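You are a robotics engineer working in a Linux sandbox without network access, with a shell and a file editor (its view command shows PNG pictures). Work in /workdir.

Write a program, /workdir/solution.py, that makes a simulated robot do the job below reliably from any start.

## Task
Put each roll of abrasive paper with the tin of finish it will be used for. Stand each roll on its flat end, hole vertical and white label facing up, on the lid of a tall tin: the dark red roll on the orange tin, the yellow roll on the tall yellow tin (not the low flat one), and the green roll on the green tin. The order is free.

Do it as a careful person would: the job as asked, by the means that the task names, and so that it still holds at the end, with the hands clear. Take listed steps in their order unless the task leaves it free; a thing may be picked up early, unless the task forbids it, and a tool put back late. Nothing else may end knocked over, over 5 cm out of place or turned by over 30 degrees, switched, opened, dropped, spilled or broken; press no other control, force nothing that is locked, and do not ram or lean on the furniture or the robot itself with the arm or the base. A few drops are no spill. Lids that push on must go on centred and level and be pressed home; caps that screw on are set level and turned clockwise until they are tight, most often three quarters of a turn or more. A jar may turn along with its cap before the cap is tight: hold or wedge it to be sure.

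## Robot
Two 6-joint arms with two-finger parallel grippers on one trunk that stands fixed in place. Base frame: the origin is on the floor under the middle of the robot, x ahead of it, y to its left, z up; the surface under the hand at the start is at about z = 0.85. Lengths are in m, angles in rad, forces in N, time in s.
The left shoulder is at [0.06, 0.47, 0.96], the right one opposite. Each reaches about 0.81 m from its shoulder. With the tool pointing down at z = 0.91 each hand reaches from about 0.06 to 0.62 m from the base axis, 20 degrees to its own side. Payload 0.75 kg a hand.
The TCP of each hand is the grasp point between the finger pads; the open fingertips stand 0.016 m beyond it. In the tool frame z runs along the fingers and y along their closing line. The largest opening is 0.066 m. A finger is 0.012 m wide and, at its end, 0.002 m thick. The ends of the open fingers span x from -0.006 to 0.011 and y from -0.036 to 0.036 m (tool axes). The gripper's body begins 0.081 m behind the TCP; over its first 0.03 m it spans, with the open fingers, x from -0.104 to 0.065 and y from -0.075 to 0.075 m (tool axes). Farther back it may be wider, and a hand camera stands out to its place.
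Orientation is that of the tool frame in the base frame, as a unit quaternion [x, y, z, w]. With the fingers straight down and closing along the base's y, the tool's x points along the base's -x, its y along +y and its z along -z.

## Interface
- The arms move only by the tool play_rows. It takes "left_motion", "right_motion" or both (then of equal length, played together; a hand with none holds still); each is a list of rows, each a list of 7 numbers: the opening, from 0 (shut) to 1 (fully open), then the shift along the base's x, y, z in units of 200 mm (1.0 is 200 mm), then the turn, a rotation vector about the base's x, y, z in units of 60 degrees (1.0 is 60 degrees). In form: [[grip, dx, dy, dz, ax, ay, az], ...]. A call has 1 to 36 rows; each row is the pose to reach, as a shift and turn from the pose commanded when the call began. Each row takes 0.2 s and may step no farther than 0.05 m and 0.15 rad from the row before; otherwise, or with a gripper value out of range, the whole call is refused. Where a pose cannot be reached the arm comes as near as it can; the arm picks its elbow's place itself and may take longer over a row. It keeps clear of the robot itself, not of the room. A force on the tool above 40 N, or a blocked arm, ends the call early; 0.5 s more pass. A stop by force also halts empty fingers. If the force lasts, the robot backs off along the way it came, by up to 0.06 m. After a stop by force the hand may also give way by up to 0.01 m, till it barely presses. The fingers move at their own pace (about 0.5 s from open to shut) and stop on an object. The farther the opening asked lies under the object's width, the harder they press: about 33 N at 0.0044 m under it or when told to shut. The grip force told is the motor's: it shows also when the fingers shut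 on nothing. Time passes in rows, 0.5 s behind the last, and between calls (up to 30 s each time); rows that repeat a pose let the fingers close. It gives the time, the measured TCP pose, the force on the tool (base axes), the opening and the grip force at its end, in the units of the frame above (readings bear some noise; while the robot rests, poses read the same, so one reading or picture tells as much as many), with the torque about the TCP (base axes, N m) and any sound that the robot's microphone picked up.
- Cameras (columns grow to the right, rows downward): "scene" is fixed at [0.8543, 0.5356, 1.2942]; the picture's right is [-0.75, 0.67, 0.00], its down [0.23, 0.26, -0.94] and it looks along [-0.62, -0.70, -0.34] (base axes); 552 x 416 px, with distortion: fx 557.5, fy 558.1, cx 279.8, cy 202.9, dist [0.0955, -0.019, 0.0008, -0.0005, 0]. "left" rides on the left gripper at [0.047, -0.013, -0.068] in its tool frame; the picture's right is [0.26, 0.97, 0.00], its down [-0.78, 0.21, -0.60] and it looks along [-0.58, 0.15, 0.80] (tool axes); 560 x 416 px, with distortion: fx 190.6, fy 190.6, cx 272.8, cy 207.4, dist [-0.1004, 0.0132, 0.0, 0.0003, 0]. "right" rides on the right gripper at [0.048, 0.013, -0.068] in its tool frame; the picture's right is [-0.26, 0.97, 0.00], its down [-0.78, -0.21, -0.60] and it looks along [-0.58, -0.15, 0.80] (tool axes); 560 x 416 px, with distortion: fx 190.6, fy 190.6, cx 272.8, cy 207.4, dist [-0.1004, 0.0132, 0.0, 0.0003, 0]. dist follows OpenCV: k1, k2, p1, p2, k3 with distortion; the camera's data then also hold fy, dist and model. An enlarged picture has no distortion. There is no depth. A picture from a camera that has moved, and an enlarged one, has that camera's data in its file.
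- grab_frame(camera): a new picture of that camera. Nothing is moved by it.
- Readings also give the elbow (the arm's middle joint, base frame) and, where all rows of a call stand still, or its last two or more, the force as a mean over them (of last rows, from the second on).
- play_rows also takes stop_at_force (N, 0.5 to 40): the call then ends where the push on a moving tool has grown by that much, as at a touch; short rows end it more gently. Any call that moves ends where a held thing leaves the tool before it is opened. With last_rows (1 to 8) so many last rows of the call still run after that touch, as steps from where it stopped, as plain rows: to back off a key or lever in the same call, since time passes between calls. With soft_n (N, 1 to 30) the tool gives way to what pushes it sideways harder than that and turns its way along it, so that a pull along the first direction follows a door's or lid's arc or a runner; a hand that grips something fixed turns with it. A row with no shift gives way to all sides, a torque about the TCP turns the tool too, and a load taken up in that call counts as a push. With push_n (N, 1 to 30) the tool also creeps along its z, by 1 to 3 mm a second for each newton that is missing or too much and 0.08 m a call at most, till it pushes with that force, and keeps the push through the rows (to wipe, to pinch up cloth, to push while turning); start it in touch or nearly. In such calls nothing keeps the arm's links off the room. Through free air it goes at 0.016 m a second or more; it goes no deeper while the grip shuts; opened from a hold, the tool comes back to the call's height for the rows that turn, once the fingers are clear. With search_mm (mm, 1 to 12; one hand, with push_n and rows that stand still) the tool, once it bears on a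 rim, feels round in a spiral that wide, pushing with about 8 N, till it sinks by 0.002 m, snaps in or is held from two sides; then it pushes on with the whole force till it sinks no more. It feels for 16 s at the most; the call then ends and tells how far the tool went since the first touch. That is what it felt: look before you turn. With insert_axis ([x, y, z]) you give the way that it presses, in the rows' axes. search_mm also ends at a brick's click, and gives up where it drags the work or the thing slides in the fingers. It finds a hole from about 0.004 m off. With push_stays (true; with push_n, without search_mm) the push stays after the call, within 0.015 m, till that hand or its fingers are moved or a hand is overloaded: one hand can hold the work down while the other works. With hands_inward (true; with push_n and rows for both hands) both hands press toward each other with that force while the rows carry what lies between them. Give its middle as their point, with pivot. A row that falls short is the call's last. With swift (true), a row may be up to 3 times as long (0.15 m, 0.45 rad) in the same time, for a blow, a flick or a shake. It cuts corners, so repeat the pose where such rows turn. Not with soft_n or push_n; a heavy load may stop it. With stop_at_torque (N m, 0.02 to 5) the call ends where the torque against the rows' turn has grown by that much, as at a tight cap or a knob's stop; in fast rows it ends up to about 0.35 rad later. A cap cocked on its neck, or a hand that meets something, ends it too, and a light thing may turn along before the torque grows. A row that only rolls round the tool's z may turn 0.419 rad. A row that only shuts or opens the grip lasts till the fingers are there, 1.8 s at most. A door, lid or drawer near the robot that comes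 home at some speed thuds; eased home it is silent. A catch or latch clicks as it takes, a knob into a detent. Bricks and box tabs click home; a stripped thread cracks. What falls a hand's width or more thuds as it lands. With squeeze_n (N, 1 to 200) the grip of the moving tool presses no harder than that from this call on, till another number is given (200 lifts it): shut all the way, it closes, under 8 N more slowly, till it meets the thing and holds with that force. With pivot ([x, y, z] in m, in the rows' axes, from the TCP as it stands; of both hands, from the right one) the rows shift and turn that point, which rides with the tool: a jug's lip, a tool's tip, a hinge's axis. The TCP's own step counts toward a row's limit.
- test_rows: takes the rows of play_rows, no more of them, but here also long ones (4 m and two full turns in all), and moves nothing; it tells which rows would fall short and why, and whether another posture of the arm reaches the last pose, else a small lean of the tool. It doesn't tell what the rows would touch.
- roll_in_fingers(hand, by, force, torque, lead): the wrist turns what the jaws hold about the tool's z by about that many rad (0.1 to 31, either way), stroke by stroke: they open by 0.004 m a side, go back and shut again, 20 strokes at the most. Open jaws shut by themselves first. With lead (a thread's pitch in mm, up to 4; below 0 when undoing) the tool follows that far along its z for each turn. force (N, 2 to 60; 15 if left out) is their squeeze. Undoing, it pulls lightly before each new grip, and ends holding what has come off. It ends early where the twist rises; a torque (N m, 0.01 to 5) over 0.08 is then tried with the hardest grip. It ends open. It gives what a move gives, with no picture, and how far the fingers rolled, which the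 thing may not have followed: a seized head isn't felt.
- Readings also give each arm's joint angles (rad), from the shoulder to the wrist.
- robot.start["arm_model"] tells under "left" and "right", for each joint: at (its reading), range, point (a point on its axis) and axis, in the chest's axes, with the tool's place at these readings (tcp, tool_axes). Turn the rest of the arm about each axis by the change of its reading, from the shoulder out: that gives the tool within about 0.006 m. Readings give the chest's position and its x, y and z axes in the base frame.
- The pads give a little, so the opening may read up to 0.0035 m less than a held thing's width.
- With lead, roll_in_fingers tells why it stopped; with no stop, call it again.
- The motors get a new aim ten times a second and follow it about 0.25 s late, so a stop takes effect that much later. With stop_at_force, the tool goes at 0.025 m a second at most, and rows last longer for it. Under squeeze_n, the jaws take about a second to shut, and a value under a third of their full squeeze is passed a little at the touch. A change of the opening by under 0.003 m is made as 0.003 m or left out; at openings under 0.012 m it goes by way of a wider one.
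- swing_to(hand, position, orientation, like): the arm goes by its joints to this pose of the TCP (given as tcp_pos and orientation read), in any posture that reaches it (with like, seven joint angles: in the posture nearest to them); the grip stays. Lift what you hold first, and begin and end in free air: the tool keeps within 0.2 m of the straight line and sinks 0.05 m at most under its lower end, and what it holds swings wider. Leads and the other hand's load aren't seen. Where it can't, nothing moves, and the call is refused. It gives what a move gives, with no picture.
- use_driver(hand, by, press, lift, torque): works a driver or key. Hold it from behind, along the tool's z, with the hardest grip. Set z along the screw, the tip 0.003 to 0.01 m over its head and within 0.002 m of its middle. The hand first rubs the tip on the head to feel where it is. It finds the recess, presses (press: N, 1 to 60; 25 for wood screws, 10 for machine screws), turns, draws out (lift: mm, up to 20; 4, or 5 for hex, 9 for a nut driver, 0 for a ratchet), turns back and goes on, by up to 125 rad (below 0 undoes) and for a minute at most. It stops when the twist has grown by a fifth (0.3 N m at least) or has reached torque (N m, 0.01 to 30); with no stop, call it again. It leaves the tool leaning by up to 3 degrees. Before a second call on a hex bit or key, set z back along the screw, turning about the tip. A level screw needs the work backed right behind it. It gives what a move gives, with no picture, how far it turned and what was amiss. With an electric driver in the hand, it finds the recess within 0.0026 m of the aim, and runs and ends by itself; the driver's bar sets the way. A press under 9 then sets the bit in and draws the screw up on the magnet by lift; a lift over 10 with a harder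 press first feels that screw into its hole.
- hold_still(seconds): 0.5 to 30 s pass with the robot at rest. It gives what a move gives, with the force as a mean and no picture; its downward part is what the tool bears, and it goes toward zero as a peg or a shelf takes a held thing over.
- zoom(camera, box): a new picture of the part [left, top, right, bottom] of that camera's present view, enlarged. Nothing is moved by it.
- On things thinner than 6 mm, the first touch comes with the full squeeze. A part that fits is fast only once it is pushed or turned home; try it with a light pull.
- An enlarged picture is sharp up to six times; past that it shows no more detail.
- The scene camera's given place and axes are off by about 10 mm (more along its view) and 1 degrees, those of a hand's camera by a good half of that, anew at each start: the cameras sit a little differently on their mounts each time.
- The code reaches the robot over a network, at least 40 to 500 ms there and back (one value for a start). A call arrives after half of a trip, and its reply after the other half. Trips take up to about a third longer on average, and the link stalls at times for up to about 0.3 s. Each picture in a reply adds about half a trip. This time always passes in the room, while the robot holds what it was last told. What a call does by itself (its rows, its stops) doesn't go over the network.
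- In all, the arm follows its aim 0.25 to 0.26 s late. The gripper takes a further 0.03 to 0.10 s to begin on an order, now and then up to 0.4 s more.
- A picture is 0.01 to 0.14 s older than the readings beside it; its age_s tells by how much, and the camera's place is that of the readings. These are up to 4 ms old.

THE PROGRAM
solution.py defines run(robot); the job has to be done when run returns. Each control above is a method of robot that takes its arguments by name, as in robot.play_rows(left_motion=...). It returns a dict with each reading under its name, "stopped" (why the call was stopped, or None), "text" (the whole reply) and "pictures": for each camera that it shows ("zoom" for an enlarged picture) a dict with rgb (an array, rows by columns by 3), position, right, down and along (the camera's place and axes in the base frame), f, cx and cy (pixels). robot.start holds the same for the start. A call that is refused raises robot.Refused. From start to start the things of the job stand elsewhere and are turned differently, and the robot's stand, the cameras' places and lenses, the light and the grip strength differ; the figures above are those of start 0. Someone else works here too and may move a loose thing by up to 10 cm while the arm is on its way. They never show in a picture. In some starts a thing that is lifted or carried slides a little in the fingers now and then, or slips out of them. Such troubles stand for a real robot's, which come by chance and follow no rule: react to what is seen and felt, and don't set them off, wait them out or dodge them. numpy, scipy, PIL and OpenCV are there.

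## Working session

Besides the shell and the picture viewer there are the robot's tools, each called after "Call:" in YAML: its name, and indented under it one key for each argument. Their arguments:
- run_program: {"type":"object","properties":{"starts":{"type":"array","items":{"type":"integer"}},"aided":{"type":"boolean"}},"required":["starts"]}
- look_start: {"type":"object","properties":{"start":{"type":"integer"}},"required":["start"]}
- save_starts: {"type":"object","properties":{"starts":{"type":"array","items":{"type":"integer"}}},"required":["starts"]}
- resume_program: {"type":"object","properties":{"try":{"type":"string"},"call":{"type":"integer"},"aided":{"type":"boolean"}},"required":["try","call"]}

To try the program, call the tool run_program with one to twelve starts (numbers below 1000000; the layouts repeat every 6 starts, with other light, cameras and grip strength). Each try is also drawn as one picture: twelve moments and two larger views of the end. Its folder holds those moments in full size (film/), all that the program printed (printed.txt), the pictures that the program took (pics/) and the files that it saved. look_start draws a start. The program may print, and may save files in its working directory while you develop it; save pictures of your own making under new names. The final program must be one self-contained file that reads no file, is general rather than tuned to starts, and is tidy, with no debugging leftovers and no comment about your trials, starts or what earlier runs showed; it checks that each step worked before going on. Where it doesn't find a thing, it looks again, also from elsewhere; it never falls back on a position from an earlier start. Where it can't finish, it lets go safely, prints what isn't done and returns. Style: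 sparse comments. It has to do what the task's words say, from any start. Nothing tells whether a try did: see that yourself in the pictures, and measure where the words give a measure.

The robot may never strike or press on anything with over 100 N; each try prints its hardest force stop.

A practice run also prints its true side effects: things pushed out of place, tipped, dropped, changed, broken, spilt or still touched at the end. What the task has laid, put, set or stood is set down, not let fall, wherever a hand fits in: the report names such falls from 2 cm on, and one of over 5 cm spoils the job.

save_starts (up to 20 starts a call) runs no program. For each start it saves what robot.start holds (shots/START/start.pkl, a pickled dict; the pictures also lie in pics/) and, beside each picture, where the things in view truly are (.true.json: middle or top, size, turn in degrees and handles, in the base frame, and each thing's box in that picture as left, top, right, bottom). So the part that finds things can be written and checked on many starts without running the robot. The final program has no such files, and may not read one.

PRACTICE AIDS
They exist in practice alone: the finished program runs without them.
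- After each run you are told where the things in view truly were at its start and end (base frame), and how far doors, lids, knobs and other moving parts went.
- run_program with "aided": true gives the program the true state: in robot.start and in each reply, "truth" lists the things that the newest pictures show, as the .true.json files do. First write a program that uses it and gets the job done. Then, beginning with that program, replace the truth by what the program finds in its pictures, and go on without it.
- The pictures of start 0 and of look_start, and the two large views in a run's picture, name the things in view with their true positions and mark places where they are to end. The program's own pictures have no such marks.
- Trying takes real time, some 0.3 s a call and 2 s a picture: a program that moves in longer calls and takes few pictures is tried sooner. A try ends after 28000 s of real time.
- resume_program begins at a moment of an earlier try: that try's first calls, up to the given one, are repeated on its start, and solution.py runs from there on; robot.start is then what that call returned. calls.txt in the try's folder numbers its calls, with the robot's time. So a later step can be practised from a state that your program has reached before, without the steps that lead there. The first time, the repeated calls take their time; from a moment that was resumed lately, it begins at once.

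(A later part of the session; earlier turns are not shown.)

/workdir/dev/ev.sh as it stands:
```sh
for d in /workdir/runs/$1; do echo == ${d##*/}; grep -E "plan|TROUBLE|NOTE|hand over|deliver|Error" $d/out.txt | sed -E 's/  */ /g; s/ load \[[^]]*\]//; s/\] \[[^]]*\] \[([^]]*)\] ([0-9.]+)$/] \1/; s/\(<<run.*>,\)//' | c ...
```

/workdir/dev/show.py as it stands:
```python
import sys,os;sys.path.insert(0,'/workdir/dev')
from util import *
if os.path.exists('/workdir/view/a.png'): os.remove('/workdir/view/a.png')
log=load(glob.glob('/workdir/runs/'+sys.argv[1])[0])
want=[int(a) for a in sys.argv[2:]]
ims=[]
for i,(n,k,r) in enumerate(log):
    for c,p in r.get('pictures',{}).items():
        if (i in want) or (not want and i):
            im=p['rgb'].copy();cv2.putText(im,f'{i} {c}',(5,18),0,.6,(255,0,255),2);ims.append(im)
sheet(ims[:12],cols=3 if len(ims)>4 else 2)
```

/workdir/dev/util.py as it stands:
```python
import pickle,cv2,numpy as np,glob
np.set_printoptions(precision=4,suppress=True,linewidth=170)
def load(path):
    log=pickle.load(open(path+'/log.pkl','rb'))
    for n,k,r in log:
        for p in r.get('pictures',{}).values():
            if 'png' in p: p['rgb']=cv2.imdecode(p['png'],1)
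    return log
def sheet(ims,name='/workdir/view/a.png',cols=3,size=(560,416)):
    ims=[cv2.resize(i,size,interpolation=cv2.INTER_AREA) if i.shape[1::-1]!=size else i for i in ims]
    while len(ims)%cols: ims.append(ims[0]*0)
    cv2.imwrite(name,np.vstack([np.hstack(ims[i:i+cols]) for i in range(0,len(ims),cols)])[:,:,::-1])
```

Call:
run_program:
  starts: [1,2,10,11,6,9]
  aided: true

```text
start 1: the program ran to its end; ended at 383 s after 210 calls; force stops 0; side effects: none; picture: runs/014_start1/film.png
truly, at the start (base frame, m): abrasive roll middle [0.4, -0.145, 0.901], turned -90.0 degrees; varnish tin middle [0.557, -0.126, 0.909], turned -86.0 degrees; abrasive roll middle [0.394, 0.234, 0.899], turned -89.0 degrees; shellac tin middle [0.553, 0.286, 0.909], turned -172.0 degrees; abrasive roll middle [0.4, 0.005, 0.901], turned -90.0 degrees; hard wax oil tin middle [0.579, 0.075, 0.909], turned 32.0 degrees; battery pack middle [0.4, -0.07, 0.885], turned -90.0 degrees; tape measure middle [0.45, 0.23, 0.883], turned -90.0 degrees; oak rail middle [0.57, -0.3, 0.865], turned -97.0 degrees; walnut board middle [0.38, -0.47, 0.861], turned -90.0 degrees
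truly, at the end (base frame, m): abrasive roll middle [0.555, -0.125, 0.986], turned 33.0 degrees; varnish tin middle [0.557, -0.126, 0.909], turned -86.0 degrees; abrasive roll middle [0.553, 0.286, 0.986], turned 31.0 degrees; shellac tin middle [0.553, 0.286, 0.909], turned -172.0 degrees; abrasive roll middle [0.582, 0.073, 0.986], turned 66.0 degrees; hard wax oil tin middle [0.579, 0.075, 0.909], turned 32.0 degrees; walnut board middle [0.38, -0.47, 0.861], turned -90.0 degrees; tape measure middle [0.45, 0.23, 0.883], turned -90.0 degrees; ash board middle [0.43, 0.55, 0.86], turned 0.0 degrees; oak rail middle [0.57, -0.3, 0.865], turned -97.0 degrees; battery pack middle [0.4, -0.07, 0.885], turned -89.0 degrees; dowelled rail middle [0.62, 0.53, 0.87], turned -90.0 degrees; wood shaving middle [0.6, -0.54, 0.854], turned -146.0 degrees
truly, parts that move: middle bench drawer slides from 0 (shut) to 360 (open) mm: 0 at the start, 0 to 0 on the way, 0 at the end; right dowel slides from 0 (shut) to 14 (open) mm: 0 at the start, 0 to 0 on the way, 0 at the end; left dowel slides from 0 (shut) to 14 (open) mm: 0 at the start, 0 to 0 on the way, 0 at the end
cpu 29

start 2: the program ran to its end; ended at 422 s after 217 calls; force stops 0; side effects: abrasive roll was dropped, not set down; abrasive roll was dropped, not set down; picture: runs/014_start2/film.png
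truly, at the start (base frame, m): abrasive roll middle [0.35, -0.245, 0.901], turned -90.0 degrees; varnish tin middle [0.583, -0.201, 0.909], turned 4.0 degrees; abrasive roll middle [0.344, 0.134, 0.899], turned -89.0 degrees; shellac tin middle [0.533, 0.162, 0.909], turned -70.0 degrees; abrasive roll middle [0.35, -0.095, 0.901], turned -90.0 degrees; hard wax oil tin middle [0.502, -0.012, 0.909], turned -171.0 degrees; battery pack middle [0.35, -0.17, 0.885], turned -90.0 degrees; tape measure middle [0.4, 0.13, 0.883], turned -90.0 degrees; oak rail middle [0.52, -0.4, 0.865], turned -97.0 degrees; middle bench drawer middle [0.429, -0.075, 0.695], slid to 0.0 (shut 0.0, open 0.36); ash board middle [0.38, 0.45, 0.86], turned 0.0 degrees; glue brush middle [0.62, -0.38, 0.857], turned -90.0 degrees; right dowel middle [0.57, 0.36, 0.898], slid to 0.0 (shut 0.0, open 0.014)
truly, at the end (base frame, m): abrasive roll middle [0.585, -0.203, 0.986], turned 141.0 degrees; varnish tin middle [0.583, -0.201, 0.909], turned 4.0 degrees; abrasive roll middle [0.532, 0.16, 0.986], turned 71.0 degrees; shellac tin middle [0.533, 0.162, 0.909], turned -70.0 degrees; abrasive roll middle [0.501, -0.014, 0.986], turned 176.0 degrees; hard wax oil tin middle [0.502, -0.012, 0.909], turned -171.0 degrees; ash board middle [0.38, 0.45, 0.86], turned 0.0 degrees; battery pack middle [0.35, -0.17, 0.885], turned -90.0 degrees; oak rail middle [0.52, -0.4, 0.865], turned -97.0 degrees; right dowel middle [0.57, 0.36, 0.898], slid to 0.0 (shut 0.0, open 0.014); walnut board middle [0.33, -0.57, 0.861], turned -90.0 degrees; tape measure middle [0.399, 0.13, 0.883], turned -89.0 degrees; left dowel middle [0.57, 0.5, 0.898], slid to 0.0 (shut 0.0, open 0.014); ash offcut middle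 [0.265, 0.59, 0.862], turned -60.0 degrees; dowelled rail middle [0.57, 0.43, 0.87], turned -90.0 degrees; walnut offcut middle [0.33, 0.62, 0.862], turned -90.0 degrees
truly, parts that move: middle bench drawer slides from 0 (shut) to 360 (open) mm: 0 at the start, 0 to 0 on the way, 0 at the end; right dowel slides from 0 (shut) to 14 (open) mm: 0 at the start, 0 to 0 on the way, 0 at the end; left dowel slides from 0 (shut) to 14 (open) mm: 0 at the start, 0 to 0 on the way, 0 at the end
cpu 27

start 10: the program ran to its end; ended at 262 s after 147 calls; force stops 0; side effects: none; picture: runs/014_start10/film.png
truly, at the start (base frame, m): abrasive roll middle [0.35, -0.245, 0.901], turned -90.0 degrees; varnish tin middle [0.496, -0.206, 0.909], turned 120.0 degrees; abrasive roll middle [0.344, 0.134, 0.899], turned -89.0 degrees; shellac tin middle [0.523, 0.168, 0.909], turned -144.0 degrees; abrasive roll middle [0.35, -0.095, 0.901], turned -90.0 degrees; hard wax oil tin middle [0.49, -0.031, 0.909], turned -60.0 degrees; battery pack middle [0.35, -0.17, 0.885], turned -90.0 degrees; tape measure middle [0.4, 0.13, 0.883], turned -90.0 degrees; middle bench drawer middle [0.429, -0.075, 0.695], slid to 0.0 (shut 0.0, open 0.36); oak rail middle [0.52, -0.4, 0.865], turned -97.0 degrees
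truly, at the end (base frame, m): abrasive roll middle [0.495, -0.203, 0.986], turned 11.0 degrees; varnish tin middle [0.496, -0.206, 0.909], turned 120.0 degrees; abrasive roll middle [0.522, 0.168, 0.986], turned 16.0 degrees; shellac tin middle [0.523, 0.168, 0.909], turned -144.0 degrees; abrasive roll middle [0.487, -0.031, 0.986], turned -111.0 degrees; hard wax oil tin middle [0.49, -0.031, 0.909], turned -60.0 degrees; ash board middle [0.38, 0.45, 0.86], turned 0.0 degrees; battery pack middle [0.35, -0.17, 0.885], turned -90.0 degrees; oak rail middle [0.52, -0.4, 0.865], turned -97.0 degrees; right dowel middle [0.57, 0.36, 0.898], slid to 0.0 (shut 0.0, open 0.014); walnut board middle [0.33, -0.57, 0.861], turned -90.0 degrees; tape measure middle [0.4, 0.13, 0.883], turned -90.0 degrees; left dowel middle [0.57, 0.5, 0.898], slid to 0.0 (shut 0.0, open 0.014); dowelled rail middle [0.57, 0.43, 0.87], turned -90.0 degrees; glue brush middle [0.62, -0.38, 0.857], turned -90.0 degrees; wood shaving middle [0.49, -0.6, 0.852], turned -128.0 degrees
truly, parts that move: middle bench drawer slides from 0 (shut) to 360 (open) mm: 0 at the start, 0 to 0 on the way, 0 at the end; right dowel slides from 0 (shut) to 14 (open) mm: 0 at the start, 0 to 0 on the way, 0 at the end; left dowel slides from 0 (shut) to 14 (open) mm: 0 at the start, 0 to 0 on the way, 0 at the end
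cpu 21

start 11: the program ran to its end; ended at 473 s after 308 calls; force stops 0; side effects: abrasive roll was dropped, not set down; abrasive roll was let fall 9 cm into its place; picture: runs/014_start11/film.png
truly, at the start (base frame, m): abrasive roll middle [0.4, -0.245, 0.901], turned -90.0 degrees; varnish tin middle [0.551, -0.212, 0.909], turned -99.0 degrees; abrasive roll middle [0.394, 0.134, 0.899], turned -89.0 degrees; shellac tin middle [0.563, 0.204, 0.909], turned 151.0 degrees; abrasive roll middle [0.4, -0.095, 0.901], turned -90.0 degrees; hard wax oil tin middle [0.538, -0.031, 0.909], turned -120.0 degrees; battery pack middle [0.4, -0.17, 0.885], turned -90.0 degrees; tape measure middle [0.45, 0.13, 0.883], turned -90.0 degrees; oak rail middle [0.57, -0.4, 0.865], turned -97.0 degrees; middle bench drawer middle [0.479, -0.075, 0.695], slid to 0.0 (shut 0.0, open 0.36)
truly, at the end (base frame, m): abrasive roll middle [0.55, -0.21, 0.986], turned -7.0 degrees; varnish tin middle [0.551, -0.212, 0.909], turned -99.0 degrees; abrasive roll middle [0.564, 0.204, 0.986], turned 10.0 degrees; shellac tin middle [0.563, 0.204, 0.909], turned 152.0 degrees; abrasive roll middle [0.546, -0.029, 0.986], turned 53.0 degrees; hard wax oil tin middle [0.546, -0.033, 0.909], turned -119.0 degrees; ash board middle [0.43, 0.45, 0.86], turned 0.0 degrees; battery pack middle [0.4, -0.17, 0.885], turned -90.0 degrees; walnut board middle [0.38, -0.57, 0.861], turned -90.0 degrees; ash offcut middle [0.315, 0.59, 0.862], turned -60.0 degrees; oak rail middle [0.57, -0.4, 0.865], turned -97.0 degrees; tape measure middle [0.45, 0.13, 0.883], turned -90.0 degrees; right dowel middle [0.62, 0.36, 0.898], slid to 0.0 (shut 0.0, open 0.014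); walnut offcut middle [0.38, 0.62, 0.862], turned -90.0 degrees; left dowel middle [0.62, 0.5, 0.898], slid to 0.0 (shut 0.0, open 0.014); dowelled rail middle [0.62, 0.43, 0.87], turned -90.0 degrees
truly, parts that move: middle bench drawer slides from 0 (shut) to 360 (open) mm: 0 at the start, 0 to 0 on the way, 0 at the end; right dowel slides from 0 (shut) to 14 (open) mm: 0 at the start, 0 to 0 on the way, 0 at the end; left dowel slides from 0 (shut) to 14 (open) mm: 0 at the start, 0 to 0 on the way, 0 at the end; left bench drawer slides from 0 (shut) to 360 (open) mm: 0 at the start, 0 to 0 on the way, 0 at the end
cpu 42

start 6: the program ran to its end; ended at 260 s after 149 calls; force stops 0; side effects: none; picture: runs/014_start6/film.png
truly, at the start (base frame, m): abrasive roll middle [0.35, -0.245, 0.901], turned -90.0 degrees; varnish tin middle [0.502, -0.19, 0.909], turned -56.0 degrees; abrasive roll middle [0.344, 0.134, 0.899], turned -89.0 degrees; shellac tin middle [0.542, 0.175, 0.909], turned 67.0 degrees; abrasive roll middle [0.35, -0.095, 0.901], turned -90.0 degrees; hard wax oil tin middle [0.538, -0.011, 0.909], turned -168.0 degrees; battery pack middle [0.35, -0.17, 0.885], turned -90.0 degrees; tape measure middle [0.4, 0.13, 0.883], turned -90.0 degrees; oak rail middle [0.52, -0.4, 0.865], turned -97.0 degrees; middle bench drawer middle [0.429, -0.075, 0.695], slid to 0.0 (shut 0.0, open 0.36); walnut board middle [0.33, -0.57, 0.861], turned -90.0 degrees; glue brush middle [0.62, -0.38, 0.857], turned -90.0 degrees; ash board middle [0.38, 0.45, 0.86], turned 0.0 degrees
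truly, at the end (base frame, m): abrasive roll middle [0.503, -0.188, 0.986], turned 95.0 degrees; varnish tin middle [0.502, -0.19, 0.909], turned -56.0 degrees; abrasive roll middle [0.543, 0.175, 0.986], turned 37.0 degrees; shellac tin middle [0.542, 0.175, 0.909], turned 67.0 degrees; abrasive roll middle [0.536, -0.012, 0.986], turned 165.0 degrees; hard wax oil tin middle [0.538, -0.011, 0.909], turned -168.0 degrees; ash board middle [0.38, 0.45, 0.86], turned 0.0 degrees; battery pack middle [0.35, -0.17, 0.885], turned -90.0 degrees; oak rail middle [0.52, -0.4, 0.865], turned -97.0 degrees; right dowel middle [0.57, 0.36, 0.898], slid to 0.0 (shut 0.0, open 0.014); walnut board middle [0.33, -0.57, 0.861], turned -90.0 degrees; tape measure middle [0.4, 0.13, 0.883], turned -90.0 degrees; ash offcut middle [0.265, 0.59, 0.862], turned -60.0 degrees; left dowel middle [0.57, 0.5, 0.898], slid to 0.0 (shut 0.0, open 0.014); dowelled rail middle [0.57, 0.43, 0.87], turned -90.0 degrees; walnut offcut middle [0.33, 0.62, 0.862], turned -90.0 degrees
truly, parts that move: middle bench drawer slides from 0 (shut) to 360 (open) mm: 0 at the start, 0 to 0 on the way, 0 at the end; right dowel slides from 0 (shut) to 14 (open) mm: 0 at the start, 0 to 0 on the way, 0 at the end; left dowel slides from 0 (shut) to 14 (open) mm: 0 at the start, 0 to 0 on the way, 0 at the end
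cpu 20

start 9: the program ran to its end; ended at 525 s after 262 calls; force stops 0; side effects: abrasive roll was dropped, not set down; abrasive roll was let fall 12 cm into its place; picture: runs/014_start9/film.png
truly, at the start (base frame, m): abrasive roll middle [0.4, -0.195, 0.901], turned -90.0 degrees; varnish tin middle [0.599, -0.148, 0.909], turned -126.0 degrees; abrasive roll middle [0.394, 0.184, 0.899], turned -89.0 degrees; shellac tin middle [0.546, 0.261, 0.909], turned -102.0 degrees; abrasive roll middle [0.4, -0.045, 0.901], turned -90.0 degrees; hard wax oil tin middle [0.628, 0.025, 0.909], turned -179.0 degrees; tape measure middle [0.45, 0.18, 0.883], turned -90.0 degrees; battery pack middle [0.4, -0.12, 0.885], turned -90.0 degrees; ash board middle [0.43, 0.5, 0.86], turned 0.0 degrees; right dowel middle [0.62, 0.41, 0.898], slid to 0.0 (shut 0.0, open 0.014); oak rail middle [0.57, -0.35, 0.865], turned -97.0 degrees
truly, at the end (base frame, m): abrasive roll middle [0.468, -0.125, 0.9], turned -92.0 degrees; varnish tin middle [0.599, -0.148, 0.909], turned -126.0 degrees; abrasive roll middle [0.548, 0.261, 0.986], turned 20.0 degrees; shellac tin middle [0.546, 0.261, 0.909], turned -102.0 degrees; abrasive roll middle [0.634, 0.028, 0.986], turned -175.0 degrees; hard wax oil tin middle [0.628, 0.025, 0.909], turned -179.0 degrees; ash board middle [0.43, 0.5, 0.86], turned 0.0 degrees; walnut board middle [0.38, -0.52, 0.861], turned -90.0 degrees; tape measure middle [0.45, 0.18, 0.883], turned -90.0 degrees; battery pack middle [0.406, -0.116, 0.885], turned -87.0 degrees; oak rail middle [0.57, -0.35, 0.865], turned -97.0 degrees; right dowel middle [0.62, 0.41, 0.898], slid to 0.0 (shut 0.0, open 0.014); dowelled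 rail middle [0.62, 0.48, 0.87], turned -90.0 degrees
truly, parts that move: right dowel slides from 0 (shut) to 14 (open) mm: 0 at the start, 0 to 0 on the way, 0 at the end; left dowel slides from 0 (shut) to 14 (open) mm: 0 at the start, 0 to 0 on the way, 0 at the end
Not done: the red roll on its tin (the roll isn't as it was seen).
cpu 49
```

```bash
cd /workdir && sh dev/ev.sh '014*'
```

```text
== 014_start1
[6] plan green left cost 1.01 [ 0.52 0. -0.85] 
[21] NOTE dropped green 0.7 [0.497 0.042 1.043] 0.0
[21] TROUBLE bring ('green',) test drop
[30] plan green left cost 13.26 [0. 1. 0.] 'right'
[43] hand over 0.45 [ 1.18 0.38 1.23 -0.85 0.7 -1.18] [0.3 0.37 1.17 1.05 1.7 0.74] [ 0.404 -0.116 1.09 ]
[59] deliver 4.92 0.44
[81] plan green right cost 8.53 [-0.3 -0. 0.96] 'left'
[94] hand over 1.83 [ 0.79 0.46 1.22 1.27 0.86 -1.23] [ 0.47 -0.17 2.26 2.19 0.88 2.2 ] [0.412 0.099 1.136]
[109] deliver 0.76 0.44
[126] plan red right cost 0.37 [ 0.42 0. -0.91] 
[139] NOTE dropped red 0.04 [ 0.405 -0.145 0.979] 0.0
[139] TROUBLE bring ('red',) test drop
[146] plan red right cost 0.43 [ 0.42 0. -0.91] 
[158] deliver 0.0 0.0
[176] plan yellow left cost 0.17 [ 0.3 0. -0.96] 
[186] deliver 0.0 0.0
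== 014_start10
[8] plan green left cost 1.25 [ 0.52 0. -0.85] 
[24] NOTE dropped green 0.01 [ 0.35 -0.088 0.964] 0.0
[24] TROUBLE bring ('green',) test drop
[31] plan green right cost 1.07 [ 0.52 0. -0.85] 
[46] deliver 0.0 0.0
[63] plan red right cost 0.19 [ 0.3 0. -0.96] 
[78] NOTE dropped red 0.34 [ 0.393 -0.242 1.053] 0.0
[78] TROUBLE bring ('red',) test drop
[87] plan red right cost 0.73 [ 0. 0. -1.] 
[99] deliver 0.13 0.0
[114] plan yellow left cost 0.17 [ 0.3 0. -0.96] 
[124] deliver 0.0 0.0
== 014_start11
[6] plan green left cost 2.09 [ 0.52 0. -0.85] 
[22] NOTE dropped green 0.52 [ 0.445 -0.052 1.067] 0.0
[22] TROUBLE bring ('green',) test drop
[29] plan green left cost 8.79 [ 0. -1. 0.] 'right'
[36] TROUBLE bring ('green',) the roll isn't as it was seen
[43] plan green left cost 8.86 [ 0. -1. 0.] 'right'
[50] TROUBLE bring ('green',) the roll isn't as it was seen
[57] plan green left cost 9.6 [ 0. -1. 0.] 'right'
[73] plan green left cost 9.11 [ 0. -1. 0.] 'right'
[89] plan green left cost 9.75 [ 0. -1. 0.] 'right'
[103] plan red right cost 0.19 [ 0.3 0. -0.96] 
[117] NOTE dropped red 0.89 [ 0.516 -0.218 1.077] 0.0
[117] TROUBLE bring ('red',) test drop
[126] plan red right cost 0.1 [ 0.3 0. -0.96] 
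[139] deliver 0.0 0.0
[155] plan yellow left cost 0.31 [ 0.42 0. -0.91] 
[167] deliver 0.0 0.0
[205] plan green left cost 9.68 [ 0. -1. 0.] 'right'
[220] plan green left cost 9.89 [ 0. -1. 0.] 'right'
[234] plan green left cost 9.86 [ 0. -1. 0.] 'right'
[249] plan green left cost 9.88 [ 0. -1. 0.] 'right'
[264] hand over 1.94 [ 1.03 0.23 1.3 -0.42 0.83 1.1 ] [0.51 0.19 1.43 1.22 1.06 0.43] [ 0.425 -0.005 1.14 ]
[280] deliver 0.93 0.44
== 014_start2
[6] plan green left cost 1.24 [ 0.52 0. -0.85] 
[20] deliver 0.44 0.09
[40] plan red right cost 0.36 [ 0.42 0. -0.91] 
[53] NOTE dropped red 0.74 [ 0.509 -0.214 1.044] 0.0
[53] TROUBLE bring ('red',) test drop
[60] plan red right cost 14.41 [-0.3 -0. 0.96] 'right'
[72] hand over 1.62 [0.86 0.35 1.54 1.89 0.94 2.5 ] [ 0.56 -0.41 2.16 1.34 0.85 -0.69] [0.291 0.087 1.128]
[87] deliver inf 0.0
[107] plan red right cost 0.45 [ 0.3 0. -0.96] 
[117] deliver 0.22 0.0
[142] plan yellow left cost 0.18 [ 0.3 0. -0.96] 
[157] NOTE dropped yellow 0.36 [0.393 0.133 1.05 ] 0.0
[157] TROUBLE bring ('yellow',) test drop
[162] plan yellow right cost 9.56 [-0.52 -0. 0.85] 'left'
[176] hand over 1.02 [ 0.77 0.17 1.59 0.97 0.67 -1.5 ] [0.4 0.67 1.2 1.78 1.61 0.2 ] [0.44 0.019 1.13 ]
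[192] deliver 0.0 0.0
== 014_start6
[6] plan green left cost 1.57 [ 0.52 0. -0.85] 
[21] NOTE dropped green 0.09 [ 0.353 -0.095 1. ] 0.0
[21] TROUBLE bring ('green',) test drop
[28] plan green left cost 1.9 [ 0.52 0. -0.85] 
[42] deliver 0.71 0.66
[61] plan red right cost 0.19 [ 0.3 0. -0.96] 
[74] NOTE dropped red 0.49 [ 0.428 -0.222 1.06 ] 0.0
[74] TROUBLE bring ('red',) test drop
[86] plan red right cost 1.81 [ 0.52 0. -0.85] 
[97] deliver 0.0 0.0
[114] plan yellow left cost 0.18 [ 0.3 0. -0.96] 
[124] deliver 0.15 0.0
== 014_start9
[8] plan green left cost 2.13 [ 0.52 0. -0.85] 
[24] NOTE dropped green 0.13 [ 0.405 -0.038 1.039] 0.0
[24] TROUBLE bring ('green',) test drop
[29] plan green left cost 2.7 [ 0.52 0. -0.85] 
[43] deliver 1.54 1.63
[61] plan red right cost 0.77 [ 0.52 0. -0.85] 
[75] NOTE dropped red 0.67 [ 0.506 -0.147 1.046] 0.0
[75] TROUBLE bring ('red',) test drop
[82] plan red right cost 2.06 [ 0.52 0. -0.85] 
[86] TROUBLE bring ('red',) the roll isn't as it was seen
[91] plan red right cost 2.87 [ 0.52 0. -0.85] 
[95] TROUBLE bring ('red',) the roll isn't as it was seen
[100] plan red right cost 2.89 [ 0.52 0. -0.85] 
[109] plan red right cost 3.82 [ 0.52 0. -0.85] 
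[118] plan red right cost 4.18 [ 0.52 0. -0.85] 
[122] plan yellow left cost 0.15 [ 0.3 0. -0.96] 
[133] deliver 0.0 0.0
[166] plan red right cost 3.03 [ 0.52 0. -0.85] 
[173] plan red right cost 4.27 [ 0.52 0. -0.85] 
[180] plan red right cost 5.17 [ 0.52 0. -0.85] 
[187] plan red right cost 6.01 [ 0.52 0. -0.85] 
[194] plan red right cost 6.12 [ 0.52 0. -0.85] 
[201] plan red right cost 6.94 [ 0.52 0. -0.85] 
[212] plan red right cost 6.75 [ 0.52 0. -0.85] 
[219] plan red right cost 7.9 [ 0.52 0. -0.85] 
[228] plan red right cost 7.24 [ 0.52 0. -0.85] 
[236] plan red right cost 5.45 [ 0.52 0. -0.85] 
[243] plan red right cost 7.96 [ 0.52 0. -0.85] 
[252] plan red right cost 8.22 [ 0.52 0. -0.85] 
```

```bash
cd /workdir && f() { grep -E "$2" runs/$1/out.txt | sed 's/  */ /g'| cut -c1-110 | sed -n "$3"; }; f 014_start9 "place " 1,4p; f 014_start11 "place " '$p'; echo; f 014_start9 "pick look|roll', 'red" 12,26p; echo; f 014_start11 "pick look" 4,13p; echo;  f 014_start1 "pick look|find \('roll', 'green|result green" 8,24p; python3 dev/show.py 014_start9 82 86 95; cp view/a.png /tmp/a1.png;  python3 dev/show.py 014_start11 29 34 36; cp view/a.png /tmp/a2.png; python3 dev/show.py 014_start1 28 30 48; python3 -c "
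import cv2,numpy as np
T=[]
for f in('/tmp/a1.png','/tmp/a2.png','/workdir/view/a.png'):
    im=cv2.imread(f);T.append(np.hstack([im[:416],im[416:832,:560]]) if im.shape[0]>416 else np.hstack([im,im[:,:560]*0]))
cv2.imwrite('/workdir/view/a.png',np.vstack([t[:300] for t in T]))"
```

```text
[48] place height 30.2 miss 55.7 tilt 28.4 [0.62 0.48 1.17 0.33 0.65 2.47]
[53] place height 8.2 miss 1.6 tilt 27.9 [0.63 0.7 0.89 0.34 0.68 2.6 ]
[56] place height 5.5 miss 1.2 tilt 29.0 [0.63 0.7 0.91 0.36 0.65 2.58]
[137] place height 51.2 miss 27.0 tilt 0.0 [0.24 0.41 1.04 0.3 1.63 1.74]
[295] place height 1.5 miss 3.2 tilt 10.7 [ 0.77 0.62 0.94 -0.28 1.08 -2.24]

[80] find ('roll', 'red') 0.79 [ 0.47 -0.131 0.911] [ 1. -0. -0.03]
[82] find ('roll', 'red') 0.95 [ 0.465 -0.13 0.87 ] [-1. -0.02 -0.09]
[86] pick look 0.39 [ 0.4406 -0.0955 0.9077] [-0.982 0.157 -0.109] label 1.0
[88] find ('roll', 'red') 0.8 [ 0.47 -0.132 0.91 ] [-1. 0. 0.03]
[91] find ('roll', 'red') 0.97 [ 0.464 -0.128 0.868] [-1. -0.02 -0.09]
[95] pick look 0.38 [ 0.4643 -0.0953 0.9134] [-0.995 -0.064 -0.074] label 1.0
[97] find ('roll', 'red') 0.8 [ 0.47 -0.132 0.91 ] [-1. 0.01 0.03]
[100] find ('roll', 'red') 0.96 [ 0.462 -0.13 0.874] [-0.99 -0.04 -0.1 ]
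[104] pick look 0.38 [ 0.4602 -0.0942 0.9099] [-0.993 -0.112 -0.025] label 1.0
[106] find ('roll', 'red') 0.79 [ 0.47 -0.131 0.911] [-1. 0. 0.03]
[109] find ('roll', 'red') 0.97 [ 0.464 -0.129 0.869] [-1. -0.03 -0.09]
[113] pick look 0.3 [ 0.4641 -0.0953 0.9093] [-0.997 -0.066 0.048] label 1.0
[115] find ('roll', 'red') 0.8 [ 0.47 -0.131 0.911] [-1. 0. 0.03]
[118] find ('roll', 'red') 0.96 [ 0.464 -0.128 0.868] [-1. -0.02 -0.09]
[122] pick look 0.38 [ 0.4621 -0.0955 0.9116] [-0.998 -0.053 -0.028] label 1.0

[32] pick look 0.75 [ 0.4394 -0.0825 0.9016] [-0.72 -0.69 0.08] label None
[34] pick look 0.59 [ 0.438 -0.0864 0.9024] [-0.79 -0.591 0.162] label None
[36] pick look 0.42 [ 0.4308 -0.0873 0.9006] [-0.896 -0.336 0.29 ] label None
[46] pick look 0.75 [ 0.4401 -0.0835 0.9013] [-0.728 -0.679 0.091] label None
[48] pick look 0.56 [ 0.4352 -0.0829 0.9031] [-0.807 -0.561 0.182] label None
[50] pick look 0.9 [ 0.4354 -0.0728 0.9042] [-0.652 -0.758 0.014] label None
[60] pick look 0.75 [ 0.458 -0.0985 0.9028] [-0.714 -0.698 0.064] label None
[62] pick look 0.63 [ 0.4585 -0.1027 0.9041] [-0.775 -0.621 0.117] label None
[66] pick look 0.58 [ 0.4553 -0.1107 0.9014] [-0.88 -0.424 0.215] label None
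[76] pick look 0.74 [ 0.4588 -0.1006 0.902 ] [-0.727 -0.682 0.078] label None

[30] find ('roll', 'green') 0.67 [0.49 0.004 0.907] [-0.75 -0.66 0. ]
[33] pick look 0.71 [0.4912 0.0084 0.9018] [ 0.758 0.653 -0.02 ] label None
[35] pick look 0.89 [0.4915 0.0087 0.9029] [ 0.757 0.653 -0.019] label None
[38] pick look 0.88 [0.4918 0.0089 0.9032] [ 0.765 0.643 -0.029] label None
[47] pick look 0.83 [ 0.4204 -0.0843 1.1024] [-0.051 -0.678 0.733] label None
[49] pick look 0.79 [ 0.4203 -0.0842 1.1017] [-0.068 -0.681 0.73 ] label None
[51] pick look 0.83 [ 0.4202 -0.0846 1.1016] [-0.072 -0.698 0.712] label None
[81] find ('roll', 'green') 0.81 [0.309 0.041 0.871] [0.01 0.01 1. ]
[85] pick look 0.92 [0.3047 0.0444 0.8651] [-0.035 0.028 -0.999] label None
[87] pick look 0.9 [0.3062 0.0438 0.8663] [-0.039 0.025 -0.999] label None
[90] pick look 0.9 [0.3074 0.0436 0.867 ] [-0.039 0.023 -0.999] label None
[99] pick look 0.84 [0.4219 0.0855 1.0909] [-0.029 0.994 -0.104] label 1.0
[101] pick look 0.85 [0.4223 0.0863 1.0888] [-0. 0.992 -0.123] label 1.0
[103] pick look 0.83 [0.4218 0.0858 1.088 ] [-0.017 0.997 -0.08 ] label 1.0
[126] find ('roll', 'green') 0.84 [0.586 0.074 0.995] [ 0.01 -0.03 1. ]
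[126] result green [3.9 2.2 0. ] -6 [-0.01 0.02 1. ] True
[128] pick look 0.89 [ 0.4011 -0.1426 0.9039] [-0.004 -0.821 0.572] label 1.0
```

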